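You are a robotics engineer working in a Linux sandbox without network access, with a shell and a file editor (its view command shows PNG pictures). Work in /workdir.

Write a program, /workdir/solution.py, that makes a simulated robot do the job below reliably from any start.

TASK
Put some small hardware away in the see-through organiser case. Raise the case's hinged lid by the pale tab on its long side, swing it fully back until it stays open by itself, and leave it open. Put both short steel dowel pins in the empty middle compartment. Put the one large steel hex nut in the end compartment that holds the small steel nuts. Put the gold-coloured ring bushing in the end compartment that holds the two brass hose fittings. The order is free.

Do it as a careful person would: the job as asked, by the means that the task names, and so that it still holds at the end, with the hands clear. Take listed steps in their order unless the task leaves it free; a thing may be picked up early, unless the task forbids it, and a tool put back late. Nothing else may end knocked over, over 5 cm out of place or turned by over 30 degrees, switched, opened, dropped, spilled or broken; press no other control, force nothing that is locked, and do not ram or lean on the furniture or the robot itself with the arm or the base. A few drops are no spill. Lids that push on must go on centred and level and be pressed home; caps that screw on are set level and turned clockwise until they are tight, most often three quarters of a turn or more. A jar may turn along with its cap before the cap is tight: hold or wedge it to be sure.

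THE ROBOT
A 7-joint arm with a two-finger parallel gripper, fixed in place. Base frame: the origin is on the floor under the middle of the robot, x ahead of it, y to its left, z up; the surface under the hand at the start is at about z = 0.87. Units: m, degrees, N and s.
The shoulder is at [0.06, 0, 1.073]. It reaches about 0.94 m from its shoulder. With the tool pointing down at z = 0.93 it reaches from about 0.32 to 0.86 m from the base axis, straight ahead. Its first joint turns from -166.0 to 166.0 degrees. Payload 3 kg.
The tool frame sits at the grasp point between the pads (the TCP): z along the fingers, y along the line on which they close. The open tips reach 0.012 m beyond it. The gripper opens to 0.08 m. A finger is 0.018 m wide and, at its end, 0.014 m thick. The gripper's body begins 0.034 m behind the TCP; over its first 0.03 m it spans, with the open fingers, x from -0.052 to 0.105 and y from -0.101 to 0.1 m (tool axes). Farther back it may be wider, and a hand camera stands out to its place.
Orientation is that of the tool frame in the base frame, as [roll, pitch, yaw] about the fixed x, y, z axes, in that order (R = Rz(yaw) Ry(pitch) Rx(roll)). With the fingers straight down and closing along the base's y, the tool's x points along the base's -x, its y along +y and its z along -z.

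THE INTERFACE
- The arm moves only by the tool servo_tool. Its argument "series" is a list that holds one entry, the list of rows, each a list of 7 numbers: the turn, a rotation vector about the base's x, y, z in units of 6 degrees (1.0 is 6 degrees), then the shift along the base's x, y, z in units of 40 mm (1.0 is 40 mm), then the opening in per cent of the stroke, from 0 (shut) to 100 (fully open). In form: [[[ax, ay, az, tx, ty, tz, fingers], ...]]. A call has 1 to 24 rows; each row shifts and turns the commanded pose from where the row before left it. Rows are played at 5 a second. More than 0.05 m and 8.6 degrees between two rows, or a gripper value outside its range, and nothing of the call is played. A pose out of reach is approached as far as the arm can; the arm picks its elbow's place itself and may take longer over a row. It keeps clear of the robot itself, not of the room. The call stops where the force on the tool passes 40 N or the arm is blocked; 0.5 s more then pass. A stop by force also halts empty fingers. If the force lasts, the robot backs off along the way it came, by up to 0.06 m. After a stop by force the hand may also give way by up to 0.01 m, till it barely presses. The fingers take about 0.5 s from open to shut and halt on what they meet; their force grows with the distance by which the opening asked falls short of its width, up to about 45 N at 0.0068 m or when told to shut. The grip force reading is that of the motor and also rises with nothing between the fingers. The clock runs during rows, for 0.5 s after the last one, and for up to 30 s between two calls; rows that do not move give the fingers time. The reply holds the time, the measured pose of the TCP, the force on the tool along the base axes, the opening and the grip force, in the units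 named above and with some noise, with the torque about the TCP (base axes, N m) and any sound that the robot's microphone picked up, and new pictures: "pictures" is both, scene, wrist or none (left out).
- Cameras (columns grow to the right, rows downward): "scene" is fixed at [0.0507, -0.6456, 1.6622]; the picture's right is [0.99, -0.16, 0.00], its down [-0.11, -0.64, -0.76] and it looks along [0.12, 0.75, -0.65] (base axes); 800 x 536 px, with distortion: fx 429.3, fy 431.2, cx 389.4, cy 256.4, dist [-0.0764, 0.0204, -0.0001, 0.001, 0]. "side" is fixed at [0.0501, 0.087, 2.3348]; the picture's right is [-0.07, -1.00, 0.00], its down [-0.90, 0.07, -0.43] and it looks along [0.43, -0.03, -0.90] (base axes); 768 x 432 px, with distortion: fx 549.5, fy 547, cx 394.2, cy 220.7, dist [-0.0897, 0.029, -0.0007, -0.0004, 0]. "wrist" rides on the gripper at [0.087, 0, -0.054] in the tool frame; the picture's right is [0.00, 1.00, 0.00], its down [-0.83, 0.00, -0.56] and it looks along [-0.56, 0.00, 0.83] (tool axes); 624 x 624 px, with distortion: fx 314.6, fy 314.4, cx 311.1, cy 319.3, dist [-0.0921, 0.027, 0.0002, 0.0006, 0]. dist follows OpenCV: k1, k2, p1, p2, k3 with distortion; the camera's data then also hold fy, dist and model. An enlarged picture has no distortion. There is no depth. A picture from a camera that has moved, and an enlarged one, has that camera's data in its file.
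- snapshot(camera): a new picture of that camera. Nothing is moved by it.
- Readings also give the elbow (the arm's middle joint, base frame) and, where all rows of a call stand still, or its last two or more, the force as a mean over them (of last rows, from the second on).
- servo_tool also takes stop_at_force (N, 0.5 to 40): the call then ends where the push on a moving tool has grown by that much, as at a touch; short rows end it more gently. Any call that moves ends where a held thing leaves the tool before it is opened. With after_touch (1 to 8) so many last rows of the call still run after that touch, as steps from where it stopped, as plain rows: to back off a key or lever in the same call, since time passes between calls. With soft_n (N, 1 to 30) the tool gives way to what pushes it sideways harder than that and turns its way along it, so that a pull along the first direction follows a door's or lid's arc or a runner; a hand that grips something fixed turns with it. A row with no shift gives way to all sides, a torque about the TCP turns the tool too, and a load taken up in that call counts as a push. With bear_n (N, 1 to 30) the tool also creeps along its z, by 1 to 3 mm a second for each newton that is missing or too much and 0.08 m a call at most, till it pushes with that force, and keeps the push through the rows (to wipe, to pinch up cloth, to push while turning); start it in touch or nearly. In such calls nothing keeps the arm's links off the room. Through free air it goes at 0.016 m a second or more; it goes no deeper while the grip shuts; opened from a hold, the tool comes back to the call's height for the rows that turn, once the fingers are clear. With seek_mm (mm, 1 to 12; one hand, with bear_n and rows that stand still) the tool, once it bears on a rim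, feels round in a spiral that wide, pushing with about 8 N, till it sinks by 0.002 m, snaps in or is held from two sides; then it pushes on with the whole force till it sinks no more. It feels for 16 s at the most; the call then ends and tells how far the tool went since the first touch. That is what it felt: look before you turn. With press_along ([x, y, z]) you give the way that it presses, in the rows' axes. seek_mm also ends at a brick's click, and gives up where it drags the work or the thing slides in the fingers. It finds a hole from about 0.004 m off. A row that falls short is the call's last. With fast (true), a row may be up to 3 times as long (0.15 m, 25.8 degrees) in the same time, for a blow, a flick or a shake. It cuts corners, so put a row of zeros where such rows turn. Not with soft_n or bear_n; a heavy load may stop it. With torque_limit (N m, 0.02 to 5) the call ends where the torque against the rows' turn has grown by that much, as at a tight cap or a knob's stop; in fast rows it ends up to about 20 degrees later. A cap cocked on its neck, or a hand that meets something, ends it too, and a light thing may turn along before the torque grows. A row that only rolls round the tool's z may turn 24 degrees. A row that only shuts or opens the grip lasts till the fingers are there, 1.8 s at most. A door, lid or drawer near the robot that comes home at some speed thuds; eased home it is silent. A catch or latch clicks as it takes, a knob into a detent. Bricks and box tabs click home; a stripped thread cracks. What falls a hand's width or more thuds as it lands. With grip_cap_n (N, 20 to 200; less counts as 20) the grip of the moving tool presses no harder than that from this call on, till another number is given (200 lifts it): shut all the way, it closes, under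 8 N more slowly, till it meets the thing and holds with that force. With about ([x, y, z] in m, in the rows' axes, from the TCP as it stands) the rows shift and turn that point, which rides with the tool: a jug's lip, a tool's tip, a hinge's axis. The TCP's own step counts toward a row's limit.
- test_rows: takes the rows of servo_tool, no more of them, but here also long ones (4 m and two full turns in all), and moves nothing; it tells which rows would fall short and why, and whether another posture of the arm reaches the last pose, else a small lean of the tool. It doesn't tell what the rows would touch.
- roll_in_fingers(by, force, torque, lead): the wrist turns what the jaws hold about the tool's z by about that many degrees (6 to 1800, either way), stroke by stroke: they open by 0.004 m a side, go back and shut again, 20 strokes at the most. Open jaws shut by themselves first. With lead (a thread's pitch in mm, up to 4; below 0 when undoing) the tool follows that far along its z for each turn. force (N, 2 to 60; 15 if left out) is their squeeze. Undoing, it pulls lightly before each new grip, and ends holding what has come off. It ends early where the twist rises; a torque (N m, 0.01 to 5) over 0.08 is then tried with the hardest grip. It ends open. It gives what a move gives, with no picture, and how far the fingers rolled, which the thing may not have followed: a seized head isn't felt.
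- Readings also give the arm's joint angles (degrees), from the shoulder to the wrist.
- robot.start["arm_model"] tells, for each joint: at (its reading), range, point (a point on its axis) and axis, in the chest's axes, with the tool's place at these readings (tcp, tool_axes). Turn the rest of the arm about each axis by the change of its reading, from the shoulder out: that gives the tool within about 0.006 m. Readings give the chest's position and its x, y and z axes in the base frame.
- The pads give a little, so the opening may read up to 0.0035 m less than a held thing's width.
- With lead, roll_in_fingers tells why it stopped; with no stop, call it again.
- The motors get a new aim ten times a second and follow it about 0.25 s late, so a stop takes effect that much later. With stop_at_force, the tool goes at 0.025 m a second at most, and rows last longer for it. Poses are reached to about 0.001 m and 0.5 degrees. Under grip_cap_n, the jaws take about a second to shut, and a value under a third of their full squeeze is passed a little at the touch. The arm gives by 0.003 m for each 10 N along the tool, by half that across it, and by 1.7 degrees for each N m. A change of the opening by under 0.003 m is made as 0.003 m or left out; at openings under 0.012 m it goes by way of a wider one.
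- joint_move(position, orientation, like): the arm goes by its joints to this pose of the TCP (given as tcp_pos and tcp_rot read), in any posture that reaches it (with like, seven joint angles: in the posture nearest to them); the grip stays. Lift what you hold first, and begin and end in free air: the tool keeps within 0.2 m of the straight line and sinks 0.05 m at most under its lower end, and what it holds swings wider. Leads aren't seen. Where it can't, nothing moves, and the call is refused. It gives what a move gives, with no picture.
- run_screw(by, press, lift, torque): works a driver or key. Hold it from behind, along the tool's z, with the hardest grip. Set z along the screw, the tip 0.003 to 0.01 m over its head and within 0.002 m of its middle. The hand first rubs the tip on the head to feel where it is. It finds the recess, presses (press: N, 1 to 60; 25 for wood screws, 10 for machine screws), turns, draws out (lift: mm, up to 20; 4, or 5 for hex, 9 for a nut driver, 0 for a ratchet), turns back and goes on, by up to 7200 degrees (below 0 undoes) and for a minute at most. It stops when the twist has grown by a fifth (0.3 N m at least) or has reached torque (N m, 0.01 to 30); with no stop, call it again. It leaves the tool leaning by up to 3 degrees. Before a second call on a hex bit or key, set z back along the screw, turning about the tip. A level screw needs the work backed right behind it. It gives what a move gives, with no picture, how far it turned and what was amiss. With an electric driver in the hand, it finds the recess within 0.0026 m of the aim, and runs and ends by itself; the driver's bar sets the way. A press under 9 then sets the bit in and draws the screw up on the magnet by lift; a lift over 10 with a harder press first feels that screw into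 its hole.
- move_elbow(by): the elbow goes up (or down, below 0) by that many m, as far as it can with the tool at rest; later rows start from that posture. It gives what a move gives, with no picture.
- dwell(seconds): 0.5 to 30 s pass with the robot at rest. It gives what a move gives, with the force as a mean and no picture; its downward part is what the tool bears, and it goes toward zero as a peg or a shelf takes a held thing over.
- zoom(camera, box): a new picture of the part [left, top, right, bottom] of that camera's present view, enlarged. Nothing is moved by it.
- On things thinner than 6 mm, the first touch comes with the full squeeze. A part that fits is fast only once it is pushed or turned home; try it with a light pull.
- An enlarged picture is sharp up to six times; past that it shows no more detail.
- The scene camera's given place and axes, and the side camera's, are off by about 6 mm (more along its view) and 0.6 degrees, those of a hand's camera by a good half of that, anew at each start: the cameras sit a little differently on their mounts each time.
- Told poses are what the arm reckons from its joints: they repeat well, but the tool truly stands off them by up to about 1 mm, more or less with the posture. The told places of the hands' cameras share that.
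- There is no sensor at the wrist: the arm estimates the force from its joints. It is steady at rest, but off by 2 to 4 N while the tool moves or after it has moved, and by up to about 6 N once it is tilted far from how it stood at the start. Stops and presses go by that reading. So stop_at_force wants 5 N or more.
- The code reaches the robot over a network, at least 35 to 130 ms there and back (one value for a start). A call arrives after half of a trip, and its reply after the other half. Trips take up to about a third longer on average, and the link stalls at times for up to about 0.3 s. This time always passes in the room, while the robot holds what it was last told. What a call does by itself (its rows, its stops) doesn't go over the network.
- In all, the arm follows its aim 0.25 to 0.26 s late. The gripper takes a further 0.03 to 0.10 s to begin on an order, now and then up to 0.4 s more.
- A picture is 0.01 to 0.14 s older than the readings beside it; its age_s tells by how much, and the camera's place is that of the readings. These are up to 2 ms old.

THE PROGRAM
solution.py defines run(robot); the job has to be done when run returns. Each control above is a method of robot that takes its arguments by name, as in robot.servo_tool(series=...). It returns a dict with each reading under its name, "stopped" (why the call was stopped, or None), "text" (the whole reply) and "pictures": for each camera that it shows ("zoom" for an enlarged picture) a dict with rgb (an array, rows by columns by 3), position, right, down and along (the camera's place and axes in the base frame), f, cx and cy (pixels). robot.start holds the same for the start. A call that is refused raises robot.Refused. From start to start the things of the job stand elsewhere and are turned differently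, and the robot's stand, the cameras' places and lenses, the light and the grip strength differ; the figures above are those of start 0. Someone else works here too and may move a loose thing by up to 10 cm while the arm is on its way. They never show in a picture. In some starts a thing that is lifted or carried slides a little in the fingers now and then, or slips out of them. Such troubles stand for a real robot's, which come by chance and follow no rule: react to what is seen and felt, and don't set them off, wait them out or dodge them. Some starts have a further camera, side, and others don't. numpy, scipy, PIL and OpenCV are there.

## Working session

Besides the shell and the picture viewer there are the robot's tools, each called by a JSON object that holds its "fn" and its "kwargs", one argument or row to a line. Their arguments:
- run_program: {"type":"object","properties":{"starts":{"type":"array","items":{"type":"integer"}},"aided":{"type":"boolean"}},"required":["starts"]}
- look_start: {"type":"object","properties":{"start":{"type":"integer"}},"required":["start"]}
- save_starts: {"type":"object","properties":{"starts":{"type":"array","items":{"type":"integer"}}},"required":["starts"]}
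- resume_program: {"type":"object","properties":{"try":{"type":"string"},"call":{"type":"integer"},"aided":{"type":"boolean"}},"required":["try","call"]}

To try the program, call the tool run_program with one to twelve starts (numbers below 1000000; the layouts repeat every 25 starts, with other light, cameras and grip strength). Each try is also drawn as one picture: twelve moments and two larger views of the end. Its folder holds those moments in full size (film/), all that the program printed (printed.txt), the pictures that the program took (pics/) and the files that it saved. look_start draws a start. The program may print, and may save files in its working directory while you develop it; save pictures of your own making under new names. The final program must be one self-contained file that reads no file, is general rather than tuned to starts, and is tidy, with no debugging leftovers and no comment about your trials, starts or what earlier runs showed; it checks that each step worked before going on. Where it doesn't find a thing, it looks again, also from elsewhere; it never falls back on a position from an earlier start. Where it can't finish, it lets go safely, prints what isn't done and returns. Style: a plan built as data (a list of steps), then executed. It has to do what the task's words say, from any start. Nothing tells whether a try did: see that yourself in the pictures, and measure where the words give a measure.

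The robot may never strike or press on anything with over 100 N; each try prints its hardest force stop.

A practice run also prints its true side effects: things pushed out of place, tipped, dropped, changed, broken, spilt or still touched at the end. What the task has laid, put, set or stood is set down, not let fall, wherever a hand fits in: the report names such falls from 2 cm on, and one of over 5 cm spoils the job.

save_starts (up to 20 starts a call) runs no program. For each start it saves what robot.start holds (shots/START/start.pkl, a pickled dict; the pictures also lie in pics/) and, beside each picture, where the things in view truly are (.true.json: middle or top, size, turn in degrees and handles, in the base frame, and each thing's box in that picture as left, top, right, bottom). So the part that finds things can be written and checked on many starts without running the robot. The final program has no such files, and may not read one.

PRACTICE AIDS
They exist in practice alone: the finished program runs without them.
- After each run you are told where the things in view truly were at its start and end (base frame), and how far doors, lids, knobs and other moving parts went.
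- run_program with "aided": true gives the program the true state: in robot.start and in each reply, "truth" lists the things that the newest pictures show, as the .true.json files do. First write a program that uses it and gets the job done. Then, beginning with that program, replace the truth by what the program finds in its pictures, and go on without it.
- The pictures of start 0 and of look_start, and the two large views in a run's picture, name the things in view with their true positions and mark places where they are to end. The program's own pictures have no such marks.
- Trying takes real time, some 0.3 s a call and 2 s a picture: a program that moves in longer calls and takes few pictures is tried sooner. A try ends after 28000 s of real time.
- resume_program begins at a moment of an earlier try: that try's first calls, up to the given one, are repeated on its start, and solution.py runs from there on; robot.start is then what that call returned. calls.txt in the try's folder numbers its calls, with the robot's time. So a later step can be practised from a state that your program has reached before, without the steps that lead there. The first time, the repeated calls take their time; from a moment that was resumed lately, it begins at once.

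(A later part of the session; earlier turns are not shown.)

View /tmp/m_scene_0.png

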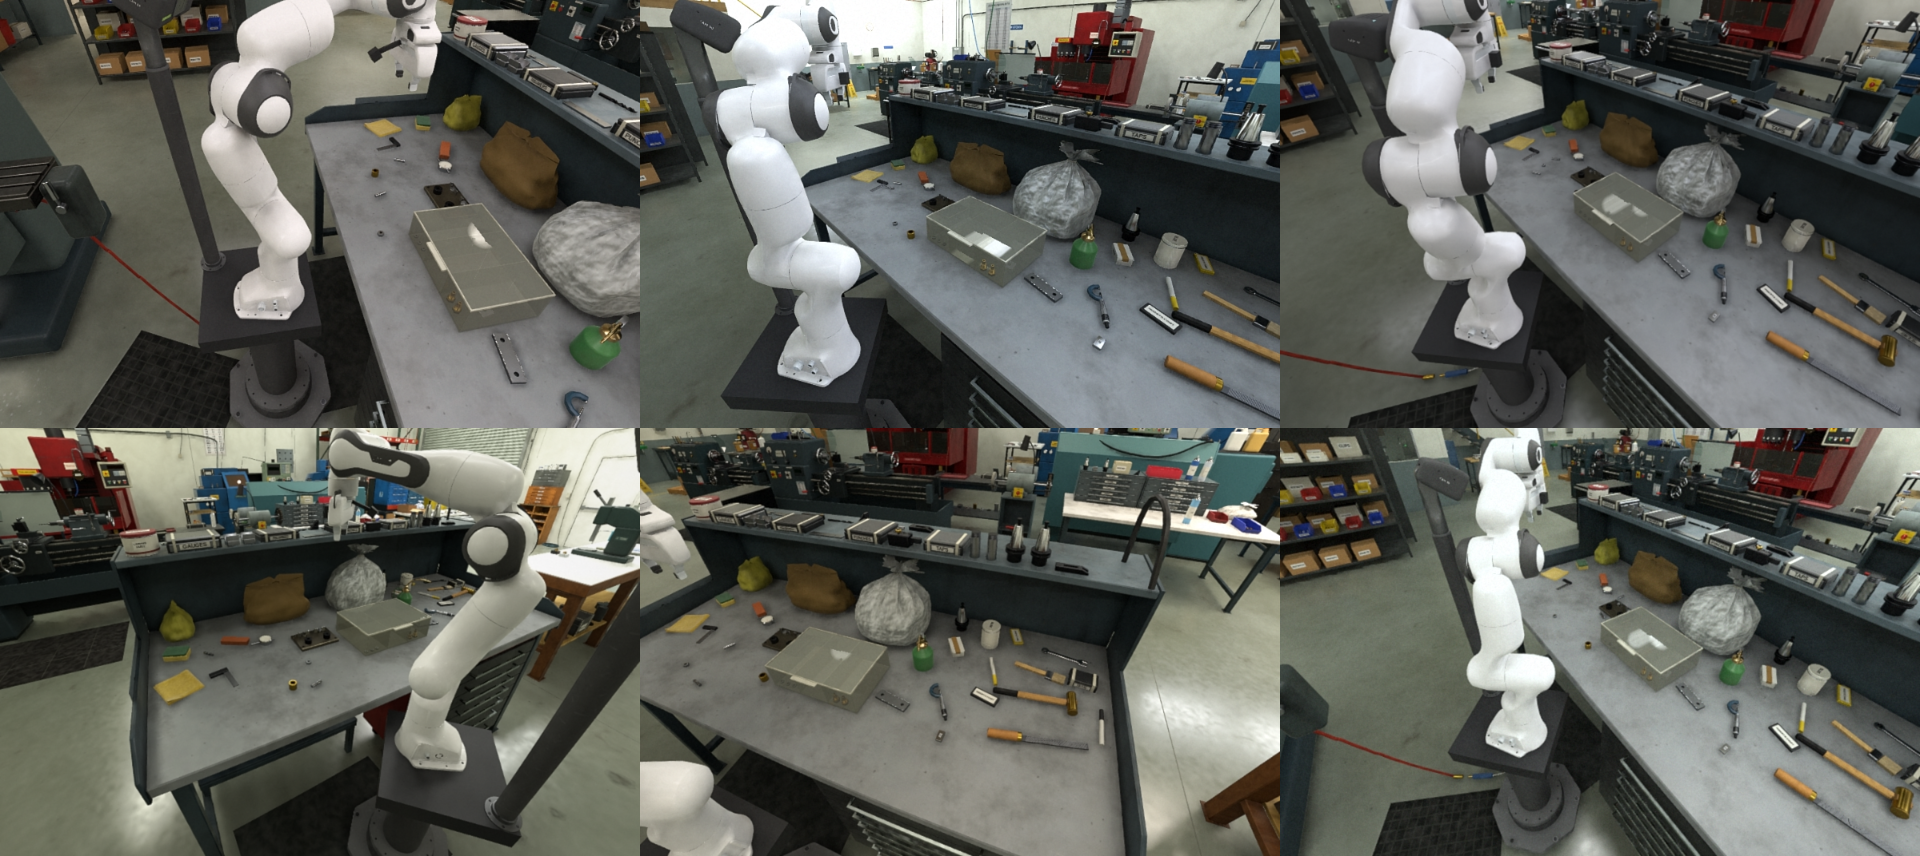

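View /tmp/m_wrist_0.png

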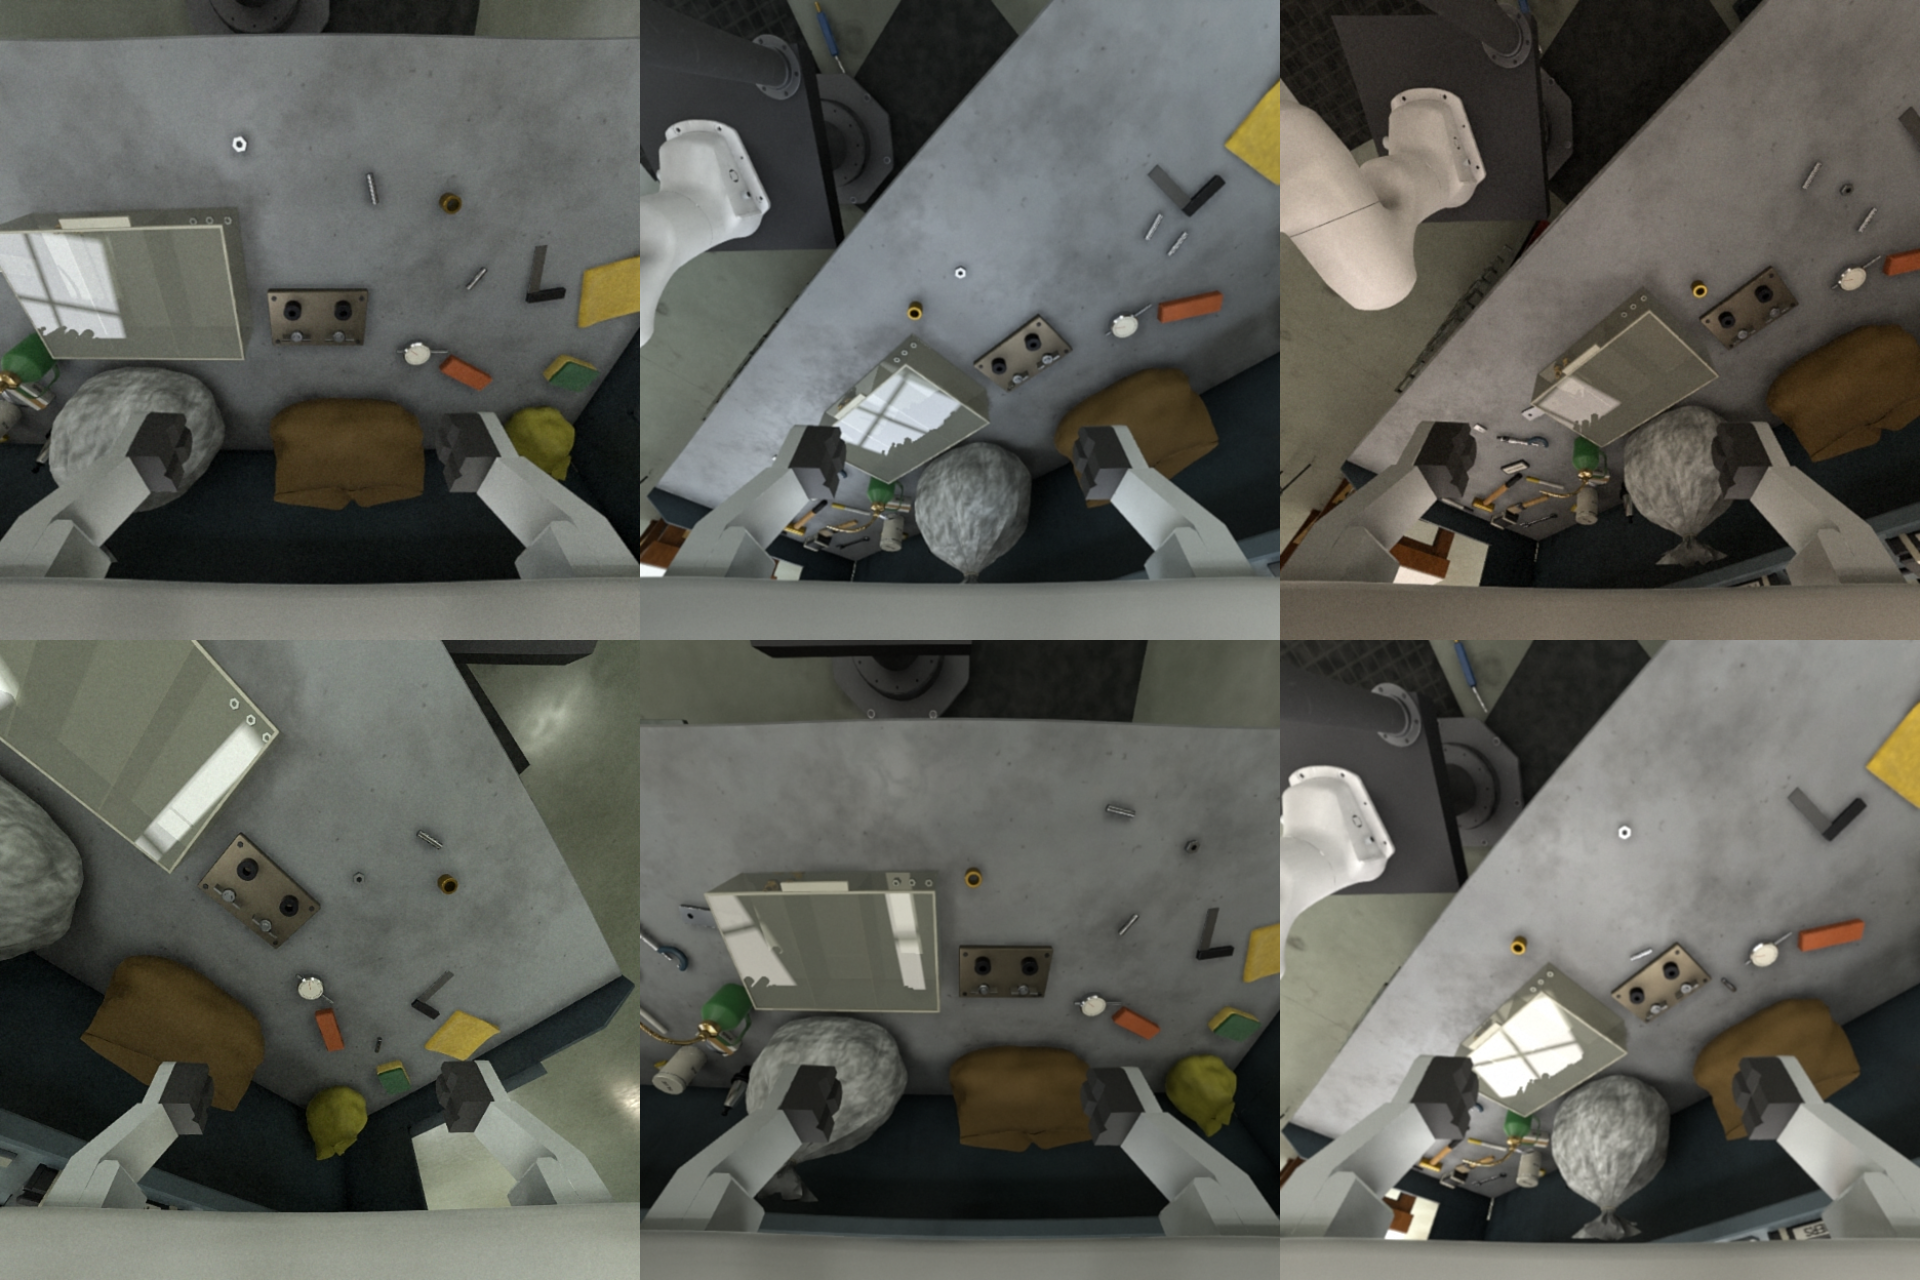

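View /tmp/m_side_0.png

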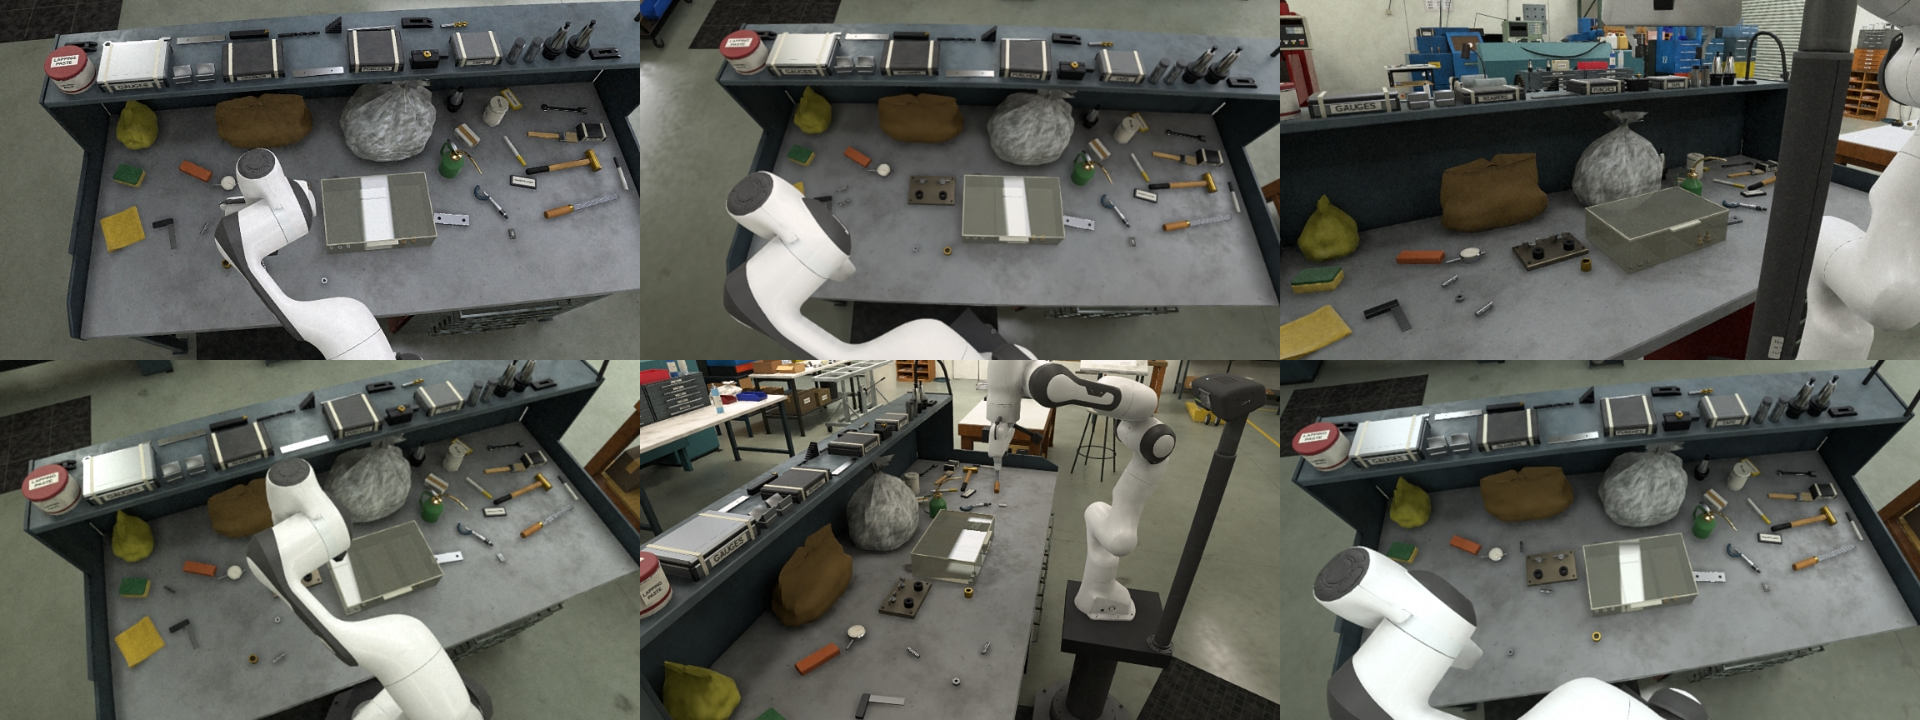

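View /tmp/m_wrist_1.png

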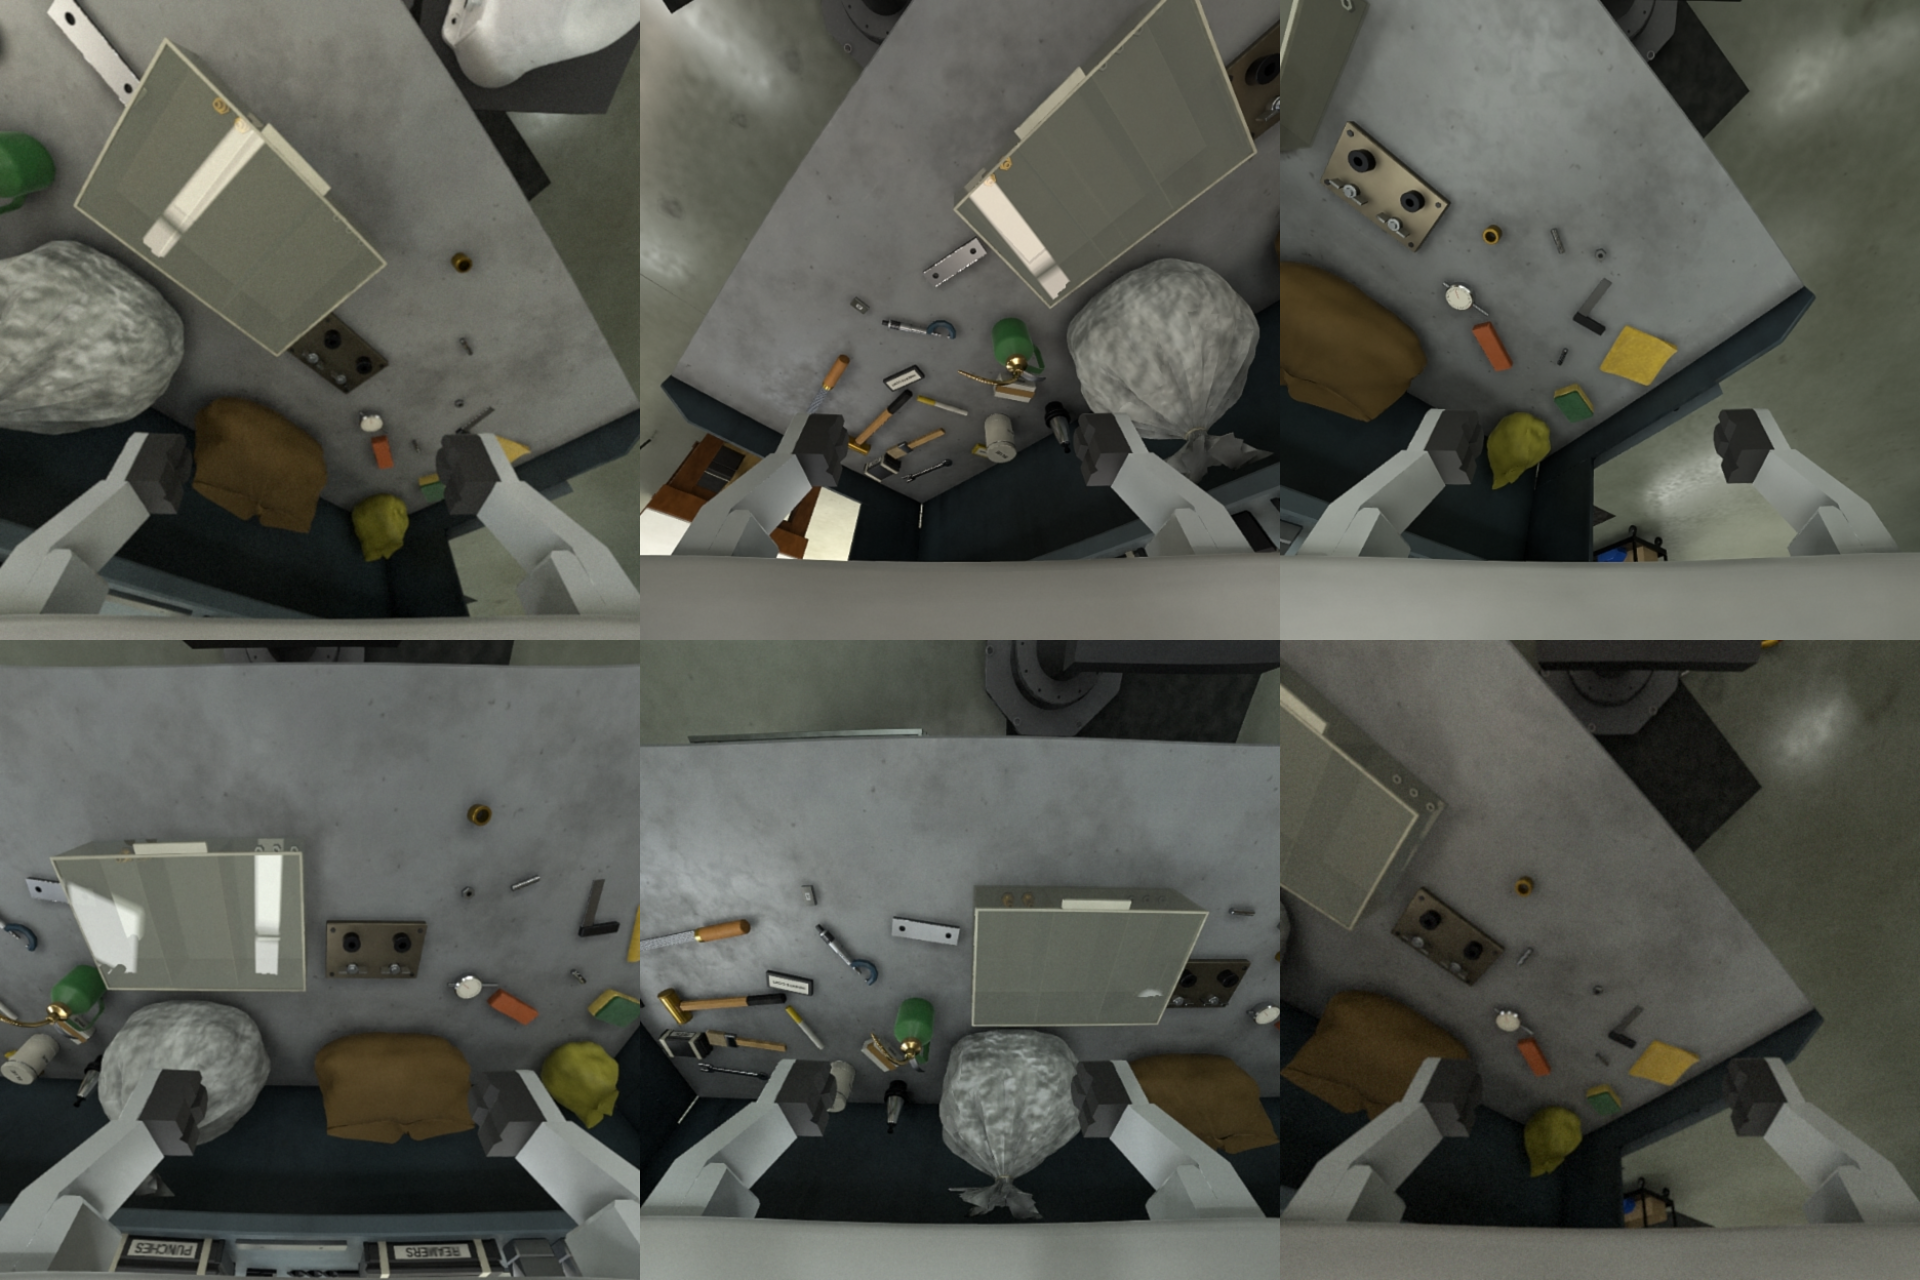

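View /tmp/m_scene_1.png

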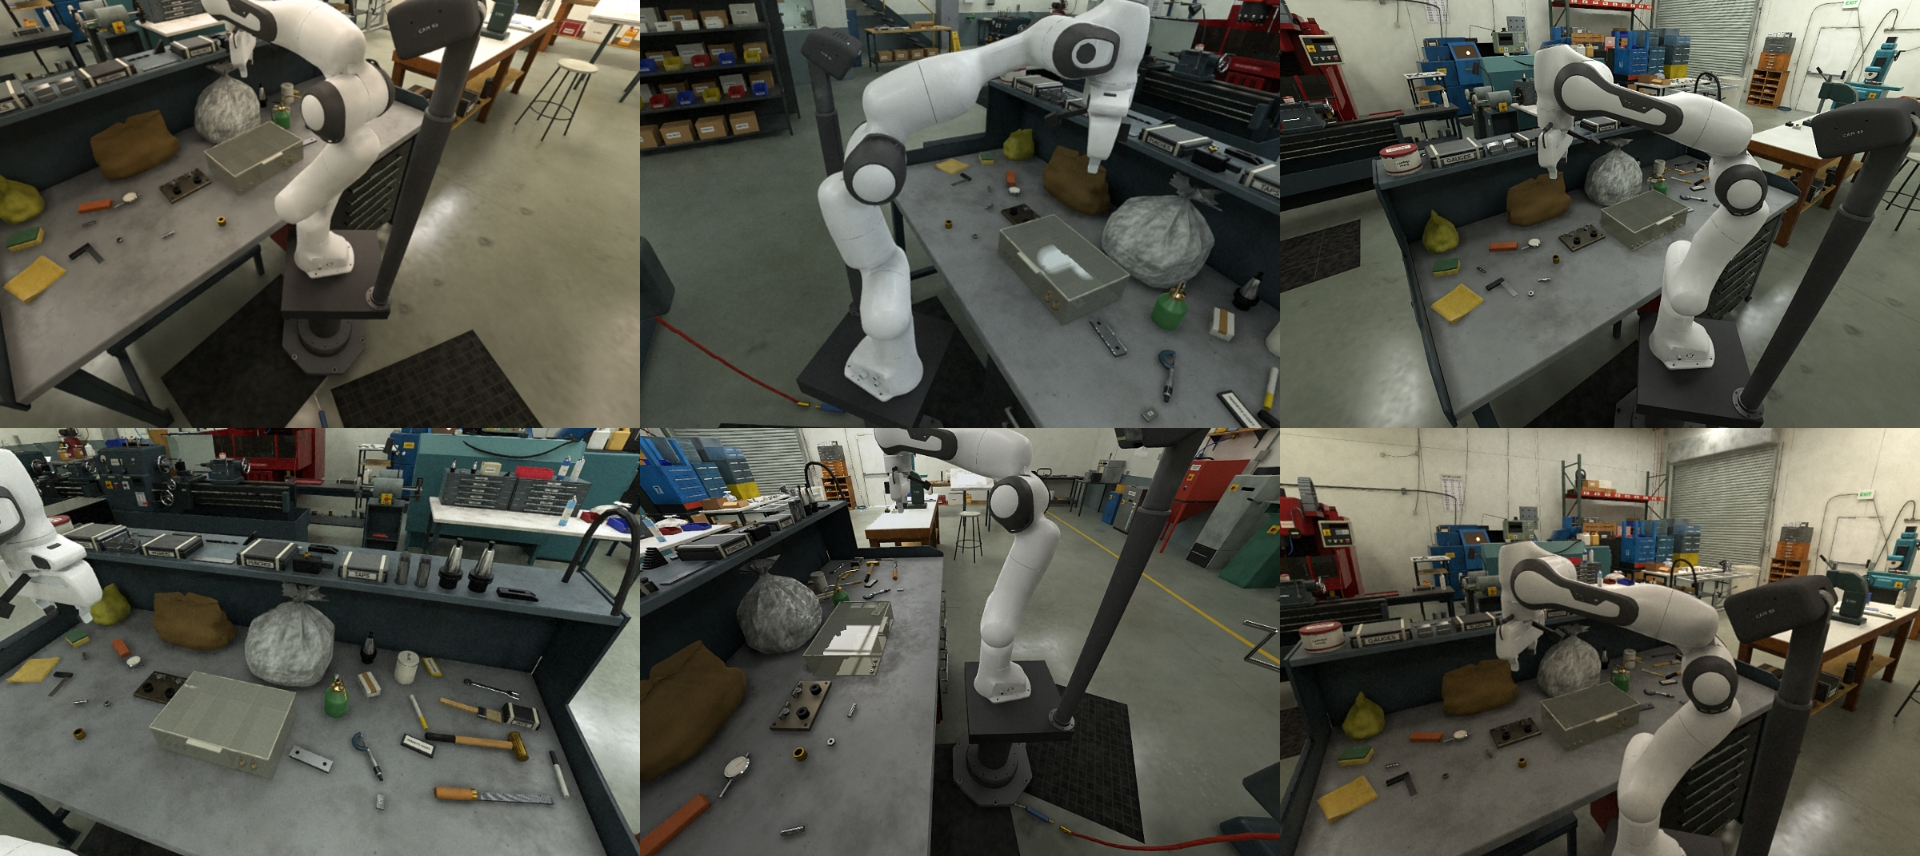

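```bash
mkdir -p /workdir/dev; cd /workdir; cat > dev/base.py <<'EOF'
import numpy as np, cv2, pickle
from scipy.spatial.transform import Rotation as Rot

def rot_of(r): return Rot.from_euler('xyz', r['tcp_rot'], degrees=True).as_matrix()
def frame(z, x):
    z=np.array(z,float); z/=np.linalg.norm(z); x=np.array(x,float); x=x-z*(x@z); x/=np.linalg.norm(x)
    return np.column_stack([x,np.cross(z,x),z])
class Arm:
    def __init__(s, robot):
        s.robot=robot; s.r=robot.start; s.open=min(100,s.r['finger_gap']/0.08*100)
    @property
    def p(s): return np.array(s.r['tcp_pos'])
    @property
    def R(s): return rot_of(s.r)
    def path(s, poses, step=0.04, turn=7.0, opening=None, pictures=None, **kw):
        if opening is not None: s.open=opening
        rows=[]; p,R=s.p,s.R
        for q,Q in poses:
            q=np.array(q,float); Q=R if Q is None else Q
            w=Rot.from_matrix(Q@R.T).as_rotvec(degrees=True)
            n=max(1,int(np.ceil(max(np.linalg.norm(q-p)/step,np.linalg.norm(w)/turn))))
            rows+= [[*(w/n/6),*((q-p)/n/0.04),s.open]]*n
            p,R=q,Q
        rows=[[float(v) for v in r] for r in rows]
        for i in range(0,len(rows),24):
            k=dict(kw)
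            if pictures and i+24>=len(rows): k['pictures']=pictures
            s.r=s.robot.servo_tool(series=[rows[i:i+24]],**k)
            if s.r['stopped']: print('STOPPED',s.r['stopped']); break
        return s.r
    def go(s,p,R=None,**kw): return s.path([(p,R)],**kw)
    def grip(s,o,**kw):
        s.open=o; s.r=s.robot.servo_tool(series=[[[0,0,0,0,0,0,float(o)]]],**kw); return s.r
    def show(s,tag=''):
        r=s.r; print(tag,'t',r['clock'],'p',r['tcp_pos'],'rot',r['tcp_rot'],'F',r['force'],'T',r['ft_torque'],'gap',r['finger_gap'],r['grip_force'],'q',r['joint angles'])
def project(c,P):
    P=np.atleast_2d(P)-c['position']
    x=P@c['right']/(P@c['along']); y=P@c['down']/(P@c['along'])
    k1,k2,p1,p2,k3=c.get('dist',np.zeros(5)); r2=x*x+y*y; g=1+r2*(k1+r2*(k2+r2*k3))
    return np.column_stack([c['f']*(x*g+2*p1*x*y+p2*(r2+2*x*x))+c['cx'], c.get('fy',c['f'])*(y*g+p1*(r2+2*y*y)+2*p2*x*y)+c['cy']])
EOF
cat > solution.py <<'EOF'
import sys; sys.path.insert(0,'/workdir/dev')
import numpy as np
exec(open('/workdir/dev/base.py').read())
def zoom_at(robot,cam,c,P,h):
    u,v=project(c,P)[0]
    return robot.zoom(camera=cam,box=[int(u-h),int(v-h),int(u+h),int(v+h)])
def run(robot):
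    a=Arm(robot); sc=robot.start['pictures']['scene']
    D=frame([0,0,-1],[-1,0,0])
    a.go([0.60,-0.11,1.20],D,pictures='wrist'); a.show(); print(a.r['text'])
    a.go([0.48,-0.11,1.05],D,pictures='wrist'); a.show()
    a.go([0.42,-0.11,1.0],frame([0.5,0,-0.866],[-1,0,0]),pictures='wrist'); a.show()
    a.go([0.42,-0.11,1.2],D); a.show()
    a.go([0.35,-0.3,1.3],D); a.show()
    z=zoom_at(robot,'scene',sc,a.p+[0,0,0.08],130); print(z['text']); print({k:v for k,v in z['pictures']['zoom'].items() if k!='rgb'}, z['pictures']['zoom']['rgb'].shape)
    v=a.p+[0,0,0.05]-sc['position']; v/=np.linalg.norm(v)
    y=v; z=np.array([0,0,-1.]); z-=y*(y@z); z/=np.linalg.norm(z); x=np.cross(y,z)
    a.go(a.p,np.column_stack([x,y,z])); a.show()
    z=zoom_at(robot,'scene',sc,a.p-0.08*a.R[:,2],130)
    print(robot.test_rows(series=[[[0,0,0,20,0,0,100]]]))
EOF
```

```text
(no output)
```

{"fn": "run_program", "kwargs": {
  "starts": [0],
  "aided": true
}}

```text
start 0: the program ran to its end; ended at 13 s after 9 calls; force stops 0; side effects: none; picture: runs/002_start0/film.png
truly, at the start (base frame, m): fitting organiser box lid middle [0.597, -0.11, 0.967], turned to -0.0 degrees (shut 0.0, open 150.0); dowel pin middle [0.458, 0.273, 0.876], turned -163.0 degrees; dowel pin middle [0.607, 0.473, 0.876], turned 152.0 degrees; hex nut middle [0.396, 0.08, 0.875], turned -139.0 degrees; fitting organiser box left compartment top [0.6, 0.006, 0.873], turned -90.0 degrees; bronze bushing middle [0.476, 0.394, 0.882], turned -75.0 degrees; fitting organiser box right compartment top [0.6, -0.227, 0.873], turned -90.0 degrees
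truly, at the end (base frame, m): fitting organiser box lid middle [0.597, -0.11, 0.967], turned to -0.0 degrees (shut 0.0, open 150.0); dowel pin middle [0.458, 0.273, 0.876], turned -163.0 degrees; dowel pin middle [0.607, 0.473, 0.876], turned 152.0 degrees; hex nut middle [0.396, 0.08, 0.875], turned -139.0 degrees; fitting organiser box left compartment top [0.6, 0.006, 0.873], turned -90.0 degrees; bronze bushing middle [0.476, 0.394, 0.882], turned -75.0 degrees; fitting organiser box right compartment top [0.6, -0.227, 0.873], turned -90.0 degrees; hose fitting middle [0.507, -0.226, 0.891], turned -89.0 degrees
truly, parts that move: fitting organiser box lid turns from 0 (shut) to 150 (open) degrees: -0 at the start, -0 to -0 on the way, -0 at the end
.1, 0.04, -0.05] gap 0.0801 0.0 q [1.4, -37.0, -28.9, 173.7, -18.9, 12.6, -9.0]
 t 9.0 p [0.4199, -0.1097, 1.2004] rot [179.7, 0.2, -179.7] F [-0.6, -2.1, -1.2] T [0.34, -0.15, 0.0] gap 0.0801 0.0 q [5.8, -35.2, -17.3, 131.5, -9.7, 82.3, -7.5]
 t 10.7 p [0.3493, -0.3012, 1.3001] rot [179.9, -0.3, 179.9] F [1.0, 0.3, -0.6] T [0.01, 0.07, 0.0] gap 0.0801 0.0 q [1.8, -29.4, -33.8, 107.8, -16.1, 97.3, -30.4]
1.98 times; it has an f, cx and cy of its own
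{'position': array([ 0.0507, -0.6456,  1.6622]), 'right': array([ 0.9867, -0.1625,  0.    ]), 'down': array([-0.1053, -0.6393, -0.7617]), 'along': array([ 0.1238,  0.7515, -0.648 ]), 'f': 850.2, 'cx': -32.1, 'cy': 338.4, 'age_s': 0.021} (538, 800, 3)
 t 13.0 p [0.3497, -0.3007, 1.3001] rot [-145.3, 0.2, 138.9] F [0.4, 0.1, -1.9] T [0.02, 0.1, -0.06] gap 0.0801 0.1 q [-10.1, -23.9, -14.3, 112.3, -39.2, 100.7, 14.4]
{'stopped': None, 'text': 'would fall short: row 1 (row 1: the arm is stretched; short by 0.52 m and 0.0 degrees; no clear posture reaches the last pose from here)', 'would fall short': 'row 1 (row 1: the arm is stretched; short by 0.52 m and 0.0 degrees; no clear posture reaches the last pose from here)', 'truth': [{'name': 'fitting organiser box lid', 'centre': [0.597, -0.11, 0.967], 'handles': [[0.476, -0.11, 0.966]], 'moves': 'turns', 'axis': [0.0, 1.0, 0.0], 'pivot': [0.715, -0.11, 0.967], 'now': -0.0, 'shut_open': [0.0, 150.0]}, {'name': 'dowel pin', 'centre': [0.458, 0.273, 0.876], 'size': [0.045, 0.012, 0.012], 'yaw': -163.0, 'tilt': 0, 'foot_top_z': [0.87, 0.882]}, {'name': 'fitting organiser box middle compartment', 'top': [0.6, -0.11, 0.873], 'size': [0.107, 0.218], 'yaw': -90.0}, {'name': 'dowel pin', 'centre': [0.607, 0.473, 0.876], 'size': [0.045, 0.012, 0.012], 'yaw': 152.0, 'tilt': 0, 'foot_top_z': [0.87, 0.882]}, {'name': 'hex nut', 'centre': [0.396, 0.08, 0.875], 'size': [0.022, 0.019, 0.01], 'yaw': -139.0, 'tilt': 0, 'foot_top_z': [0.87, 0.88]}, {'name': 'fitting organiser box left compartment', 'top': [0.6, 0.006, 0.873], 'size': [0.107, 0.218], 'yaw': -90.0}, {'name': 'bronze bushing', 'centre': [0.476, 0.394, 0.882], 'size': [0.028, 0.028, 0.025], 'yaw': -75.0, 'tilt': 0, 'foot_top_z': [0.87, 0.895]}, {'name': 'fitting organiser box right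 compartment', 'top': [0.6, -0.227, 0.873], 'size': [0.107, 0.218], 'yaw': -90.0}, {'name': 'hose fitting', 'centre': [0.507, -0.226, 0.891], 'size': [0.024, 0.021, 0.036], 'yaw': -89.0, 'tilt': 0, 'foot_top_z': [0.873, 0.909]}], 'pictures': {}}
```

```bash
cd /workdir; ls -R runs/002_start0 | head -60; cat runs/002_start0/printed.txt | head -20 | cut -c1-300; cat runs/002_start0/calls.txt | cut -c1-200
cat > dev/mont.py <<'EOF'
import sys,cv2,numpy as np
# usage: mont.py out cols width files...
out,cols,w=sys.argv[1],int(sys.argv[2]),int(sys.argv[3]); ims=[cv2.imread(f) for f in sys.argv[4:]]
ims=[cv2.resize(i,(w,int(w*i.shape[0]/i.shape[1])),interpolation=cv2.INTER_AREA if i.shape[1]>w else cv2.INTER_CUBIC) for i in ims]
for i,f in zip(ims,sys.argv[4:]): cv2.putText(i,f.split('/')[-1][:-4],(3,14),0,0.45,(0,255,255),1)
rows=[]
for k in range(0,len(ims),cols):
    g=ims[k:k+cols]; h=max(i.shape[0] for i in g); r=np.zeros((h,w*cols,3),np.uint8)
    for j,i in enumerate(g): r[:i.shape[0],j*w:(j+1)*w]=i
    rows.append(r)
cv2.imwrite(out,np.vstack(rows))
EOF
python3 dev/mont.py /tmp/a.png 3 624 runs/002_start0/pics/00[1-9]*.png
```

```text
runs/002_start0:
calls.txt
film
film.png
pics
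printed.txt
solution.py

runs/002_start0/film:
00_0s.png
01_0s.png
02_6s.png
03_6s.png
04_6s.png
05_6s.png
06_11s.png
07_11s.png
08_11s.png
09_11s.png
10_13s.png
11_13s.png

runs/002_start0/pics:
000_scene.json
000_scene.png
000_side.json
000_side.png
000_wrist.json
000_wrist.png
001_wrist.json
001_wrist.png
002_wrist.json
002_wrist.png
004_wrist.json
004_wrist.png
008_zoom.json
008_zoom.png
010_zoom.json
010_zoom.png
 t 3.3 p [0.5993, -0.1096, 1.2004] rot [180.0, 0.0, -180.0] F [0.0, 0.4, -0.4] T [0.13, -0.04, 0.02] gap 0.0801 0.0 q [8.3, -2.5, -19.3, 102.2, -0.8, 80.1, -10.9]
clock: 3.3
tcp_pos: [0.5993, -0.1096, 1.2004]
tcp_rot: [180.0, 0.0, -180.0]
force: [0.0, 0.4, -0.4]
ft_torque: [0.13, -0.04, 0.02]
finger_gap: 0.0801
grip_force: 0.0
joint angles: [8.3, -2.5, -19.3, 102.2, -0.8, 80.1, -10.9]
elbow: [0.127, -0.0181, 1.392]
joints allow a turn about the tool's z of: [130.0, -190.0]
chest position: [0.0001, -0.0, 1.073]
chest axes: [[1.0, 0.0, 0.0], [0.0, 1.0, 0.0], [0.0, 0.0, 1.0]]
 t 5.7 p [0.4811, -0.1108, 1.0486] rot [180.0, 0.0, -180.0] F [-0.1, 0.6, -0.4] T [0.06, -0.06, 0.1] gap 0.0801 0.0 q [5.2, -18.9, -19.2, 141.3, -7.3, 56.8, -9.0]
 t 7.2 p [0.42, -0.1094, 1.0007] rot [-179.9, 30.1, -180.0] F [0.9, -0.3, 0.2] T [0.1, 0.04, -0.05] gap 0.0801 0.0 q [1.4, -37.0, -28.9, 173.7, -18.9, 12.6, -9.0]
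 t 9.0 p [0.4199, -0.1097, 1.2004] rot [179.7, 0.2, -179.7] F [-0.6, -2.1, -1.2] T [0.34, -0.15, 0.0] gap 0.0801 0.0 q [5.8, -35.2, -17.3, 131.5, -9.7, 82.3, -7.5]
 t 10.7 p [0.3493, -0.3012, 1.3001] rot [179.9, -0.3, 179.9] F [1.0, 0.3, -0.6] T [0.01, 0.07, 0.0] gap 0.0801 0.0 q [1.8, -29.4, -33.8, 107.8, -16.1, 97.3, -30.4]
1.98 times; it has an f, cx and cy of its own
{'position': array([ 0.0507, -0.6456,  1.6622]), 'right': array([ 0.9867, -0.1625,  0.    ]), 'down': array([-0.1053, -0.6393, -0.7617]), 'along': array([ 0.1238,  0.7515, -0.648 ]), 'f': 850.2, 'cx': -32.1, 'cy': 338.4, 'age_s': 0.021} (538, 800, 3)
 t 13.0 p [0.3497, -0.3007, 1.3001] rot [-145.3, 0.2, 138.9] F [0.4, 0.1, -1.9] T [0.02, 0.1, -0.06] gap 0.0801 0.1 q [-10.1, -23.9, -14.3, 112.3, -39.2, 100.7, 14.4]
1 3.3 s servo_tool
2 5.7 s servo_tool
3 7.2 s servo_tool
4 9.0 s servo_tool
5 10.7 s servo_tool
6 10.8 s zoom
7 13.0 s servo_tool
8 13.1 s zoom
9 13.1 s test_rows
```

View /tmp/a.png

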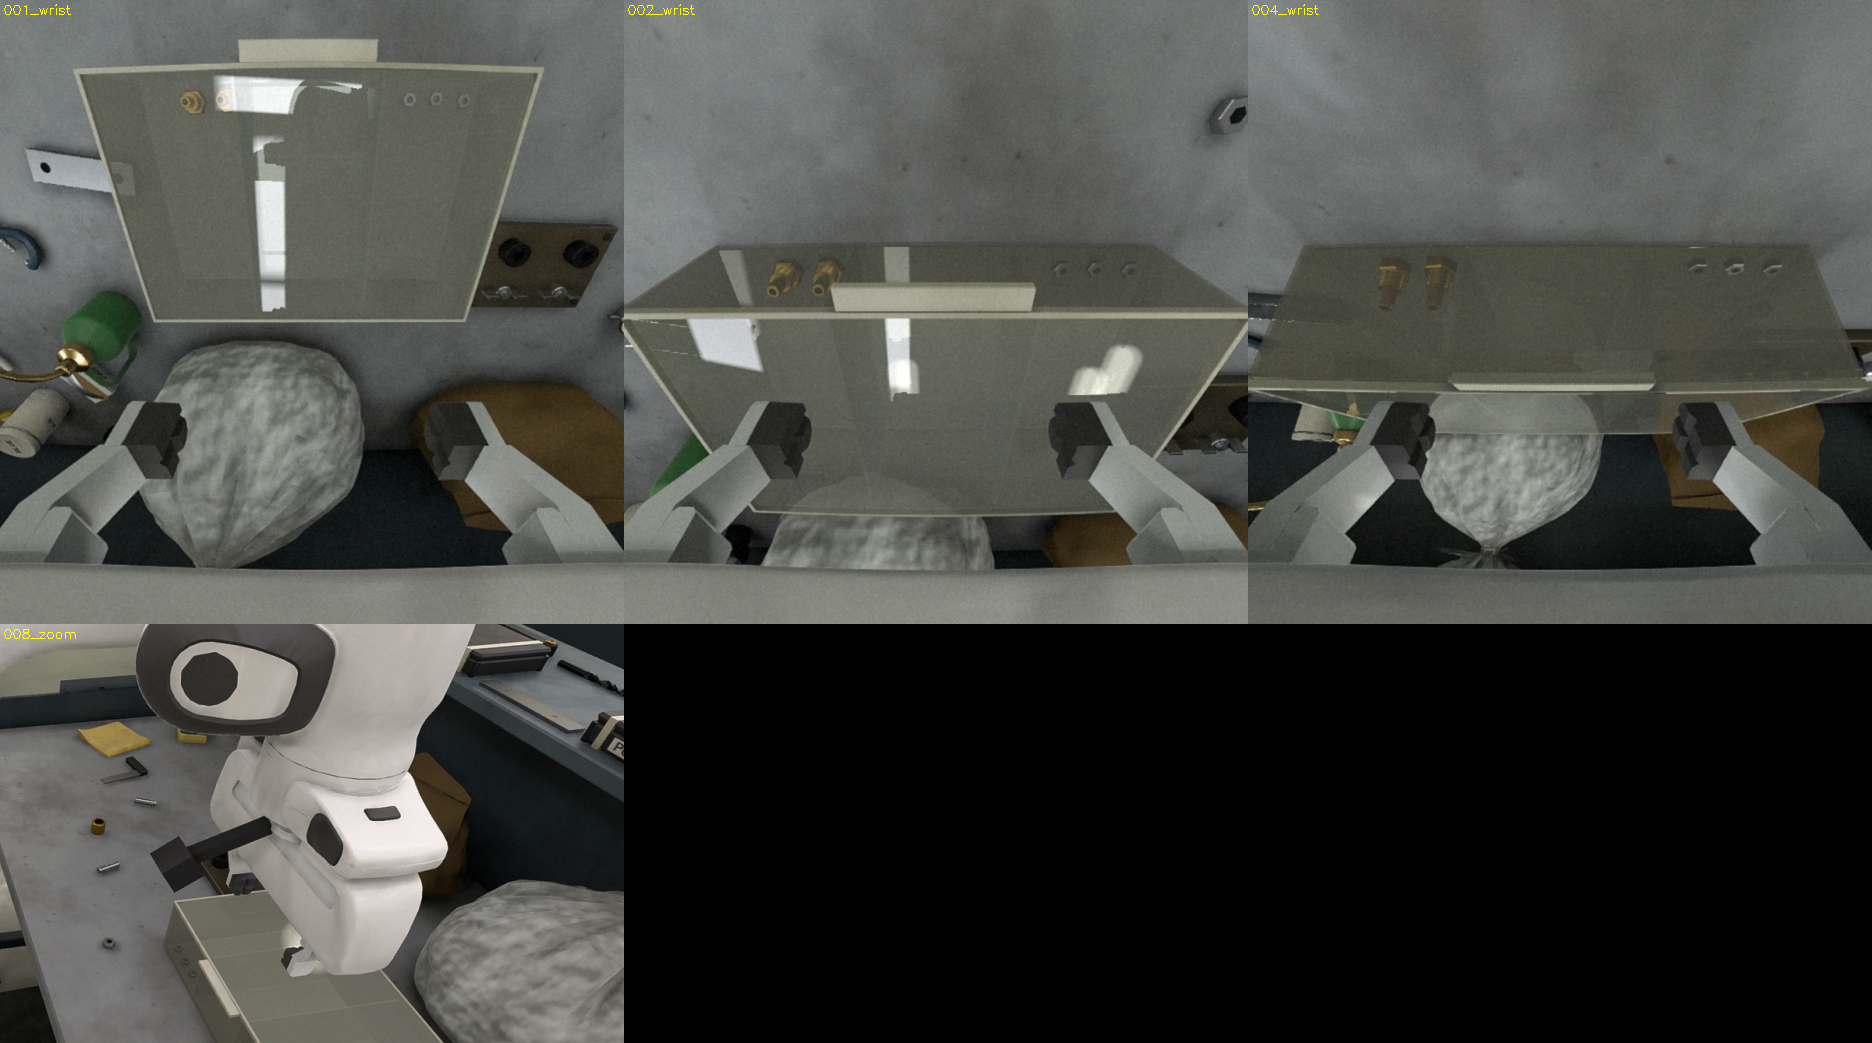

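```bash
cd /workdir; cat >> dev/base.py <<'EOF'
def load(path):
    import json
    c=json.load(open(path.replace('.png','.json')))
    c={k:(np.array(v) if isinstance(v,list) else v) for k,v in c.items()}
    c['rgb']=cv2.imread(path)[:,:,::-1].copy(); return c
def rays(c,uv):
    uv=np.atleast_2d(np.array(uv,float))
    K=np.array([[c['f'],0,c['cx']],[0,c.get('fy',c['f']),c['cy']],[0,0,1]])
    n=cv2.undistortPointsIter(uv[:,None],K,np.array(c.get('dist',np.zeros(5)),float),None,None,(3,30,1e-8))[:,0]
    return n[:,:1]*c['right']+n[:,1:]*c['down']+c['along']
def onz(c,uv,z):
    d=rays(c,uv); return c['position']+d*((z-c['position'][2])/d[:,2])[:,None]
def ortho(c,o,ex,ey,w,h,res):
    o,ex,ey=map(np.array,(o,ex,ey))
    j,i=np.meshgrid(np.arange(int(w/res)),np.arange(int(h/res)))
    P=o+(j.ravel()[:,None]*res)*ex+(i.ravel()[:,None]*res)*ey
    uv=project(c,P).reshape(*j.shape,2).astype(np.float32)
    return cv2.remap(c['rgb'],uv[...,0],uv[...,1],cv2.INTER_CUBIC)
EOF
python3 - <<'EOF'
exec(open('dev/base.py').read())
P='runs/002_start0/pics/'
c1,c2,c4=[load(P+f'00{i}_wrist.png') for i in (1,2,4)]
def tri(*obs):
    A=np.zeros((3,3));b=np.zeros(3)
    for c,uv in obs:
        d=rays(c,uv)[0]; d/=np.linalg.norm(d); M=np.eye(3)-np.outer(d,d); A+=M; b+=M@c['position']
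    return np.linalg.solve(A,b)
print('tab front-left top',tri((c1,(238,39)),(c2,(832-624,287))),tri((c1,(378,39)),(c2,(1034-624,287))))
print('corners',onz(c1,[(75,69),(543,68),(467,322),(153,321)],0.968))
print('tab',onz(c1,[(238,39),(378,39),(238,62),(378,62)],0.968))
ims=[cv2.resize(c2['rgb'][255:335,180:440],None,fx=4,fy=4,interpolation=cv2.INTER_CUBIC),cv2.resize(c4['rgb'][350:430,180:440],None,fx=4,fy=4,interpolation=cv2.INTER_CUBIC)]
z=load(P+'010_zoom.png')
a=np.vstack(ims); b=cv2.resize(z['rgb'],None,fx=640/538,fy=640/538)
cv2.imwrite('/tmp/a.png',np.hstack([a,b[:640]])[:,:,::-1])
EOF
```

```text
tab front-left top [ 0.46597464 -0.16063076  0.96995686] [ 0.46621749 -0.06227427  0.96974846]
corners [[ 0.47982058 -0.28691152  0.968     ]
 [ 0.4799565   0.0646725   0.968     ]
 [ 0.71192263  0.06719801  0.968     ]
 [ 0.71009676 -0.28833816  0.968     ]]
tab [[ 0.46551008 -0.16145673  0.968     ]
 [ 0.46577435 -0.06146097  0.968     ]
 [ 0.47902884 -0.16294853  0.968     ]
 [ 0.47930501 -0.06009088  0.968     ]]
```

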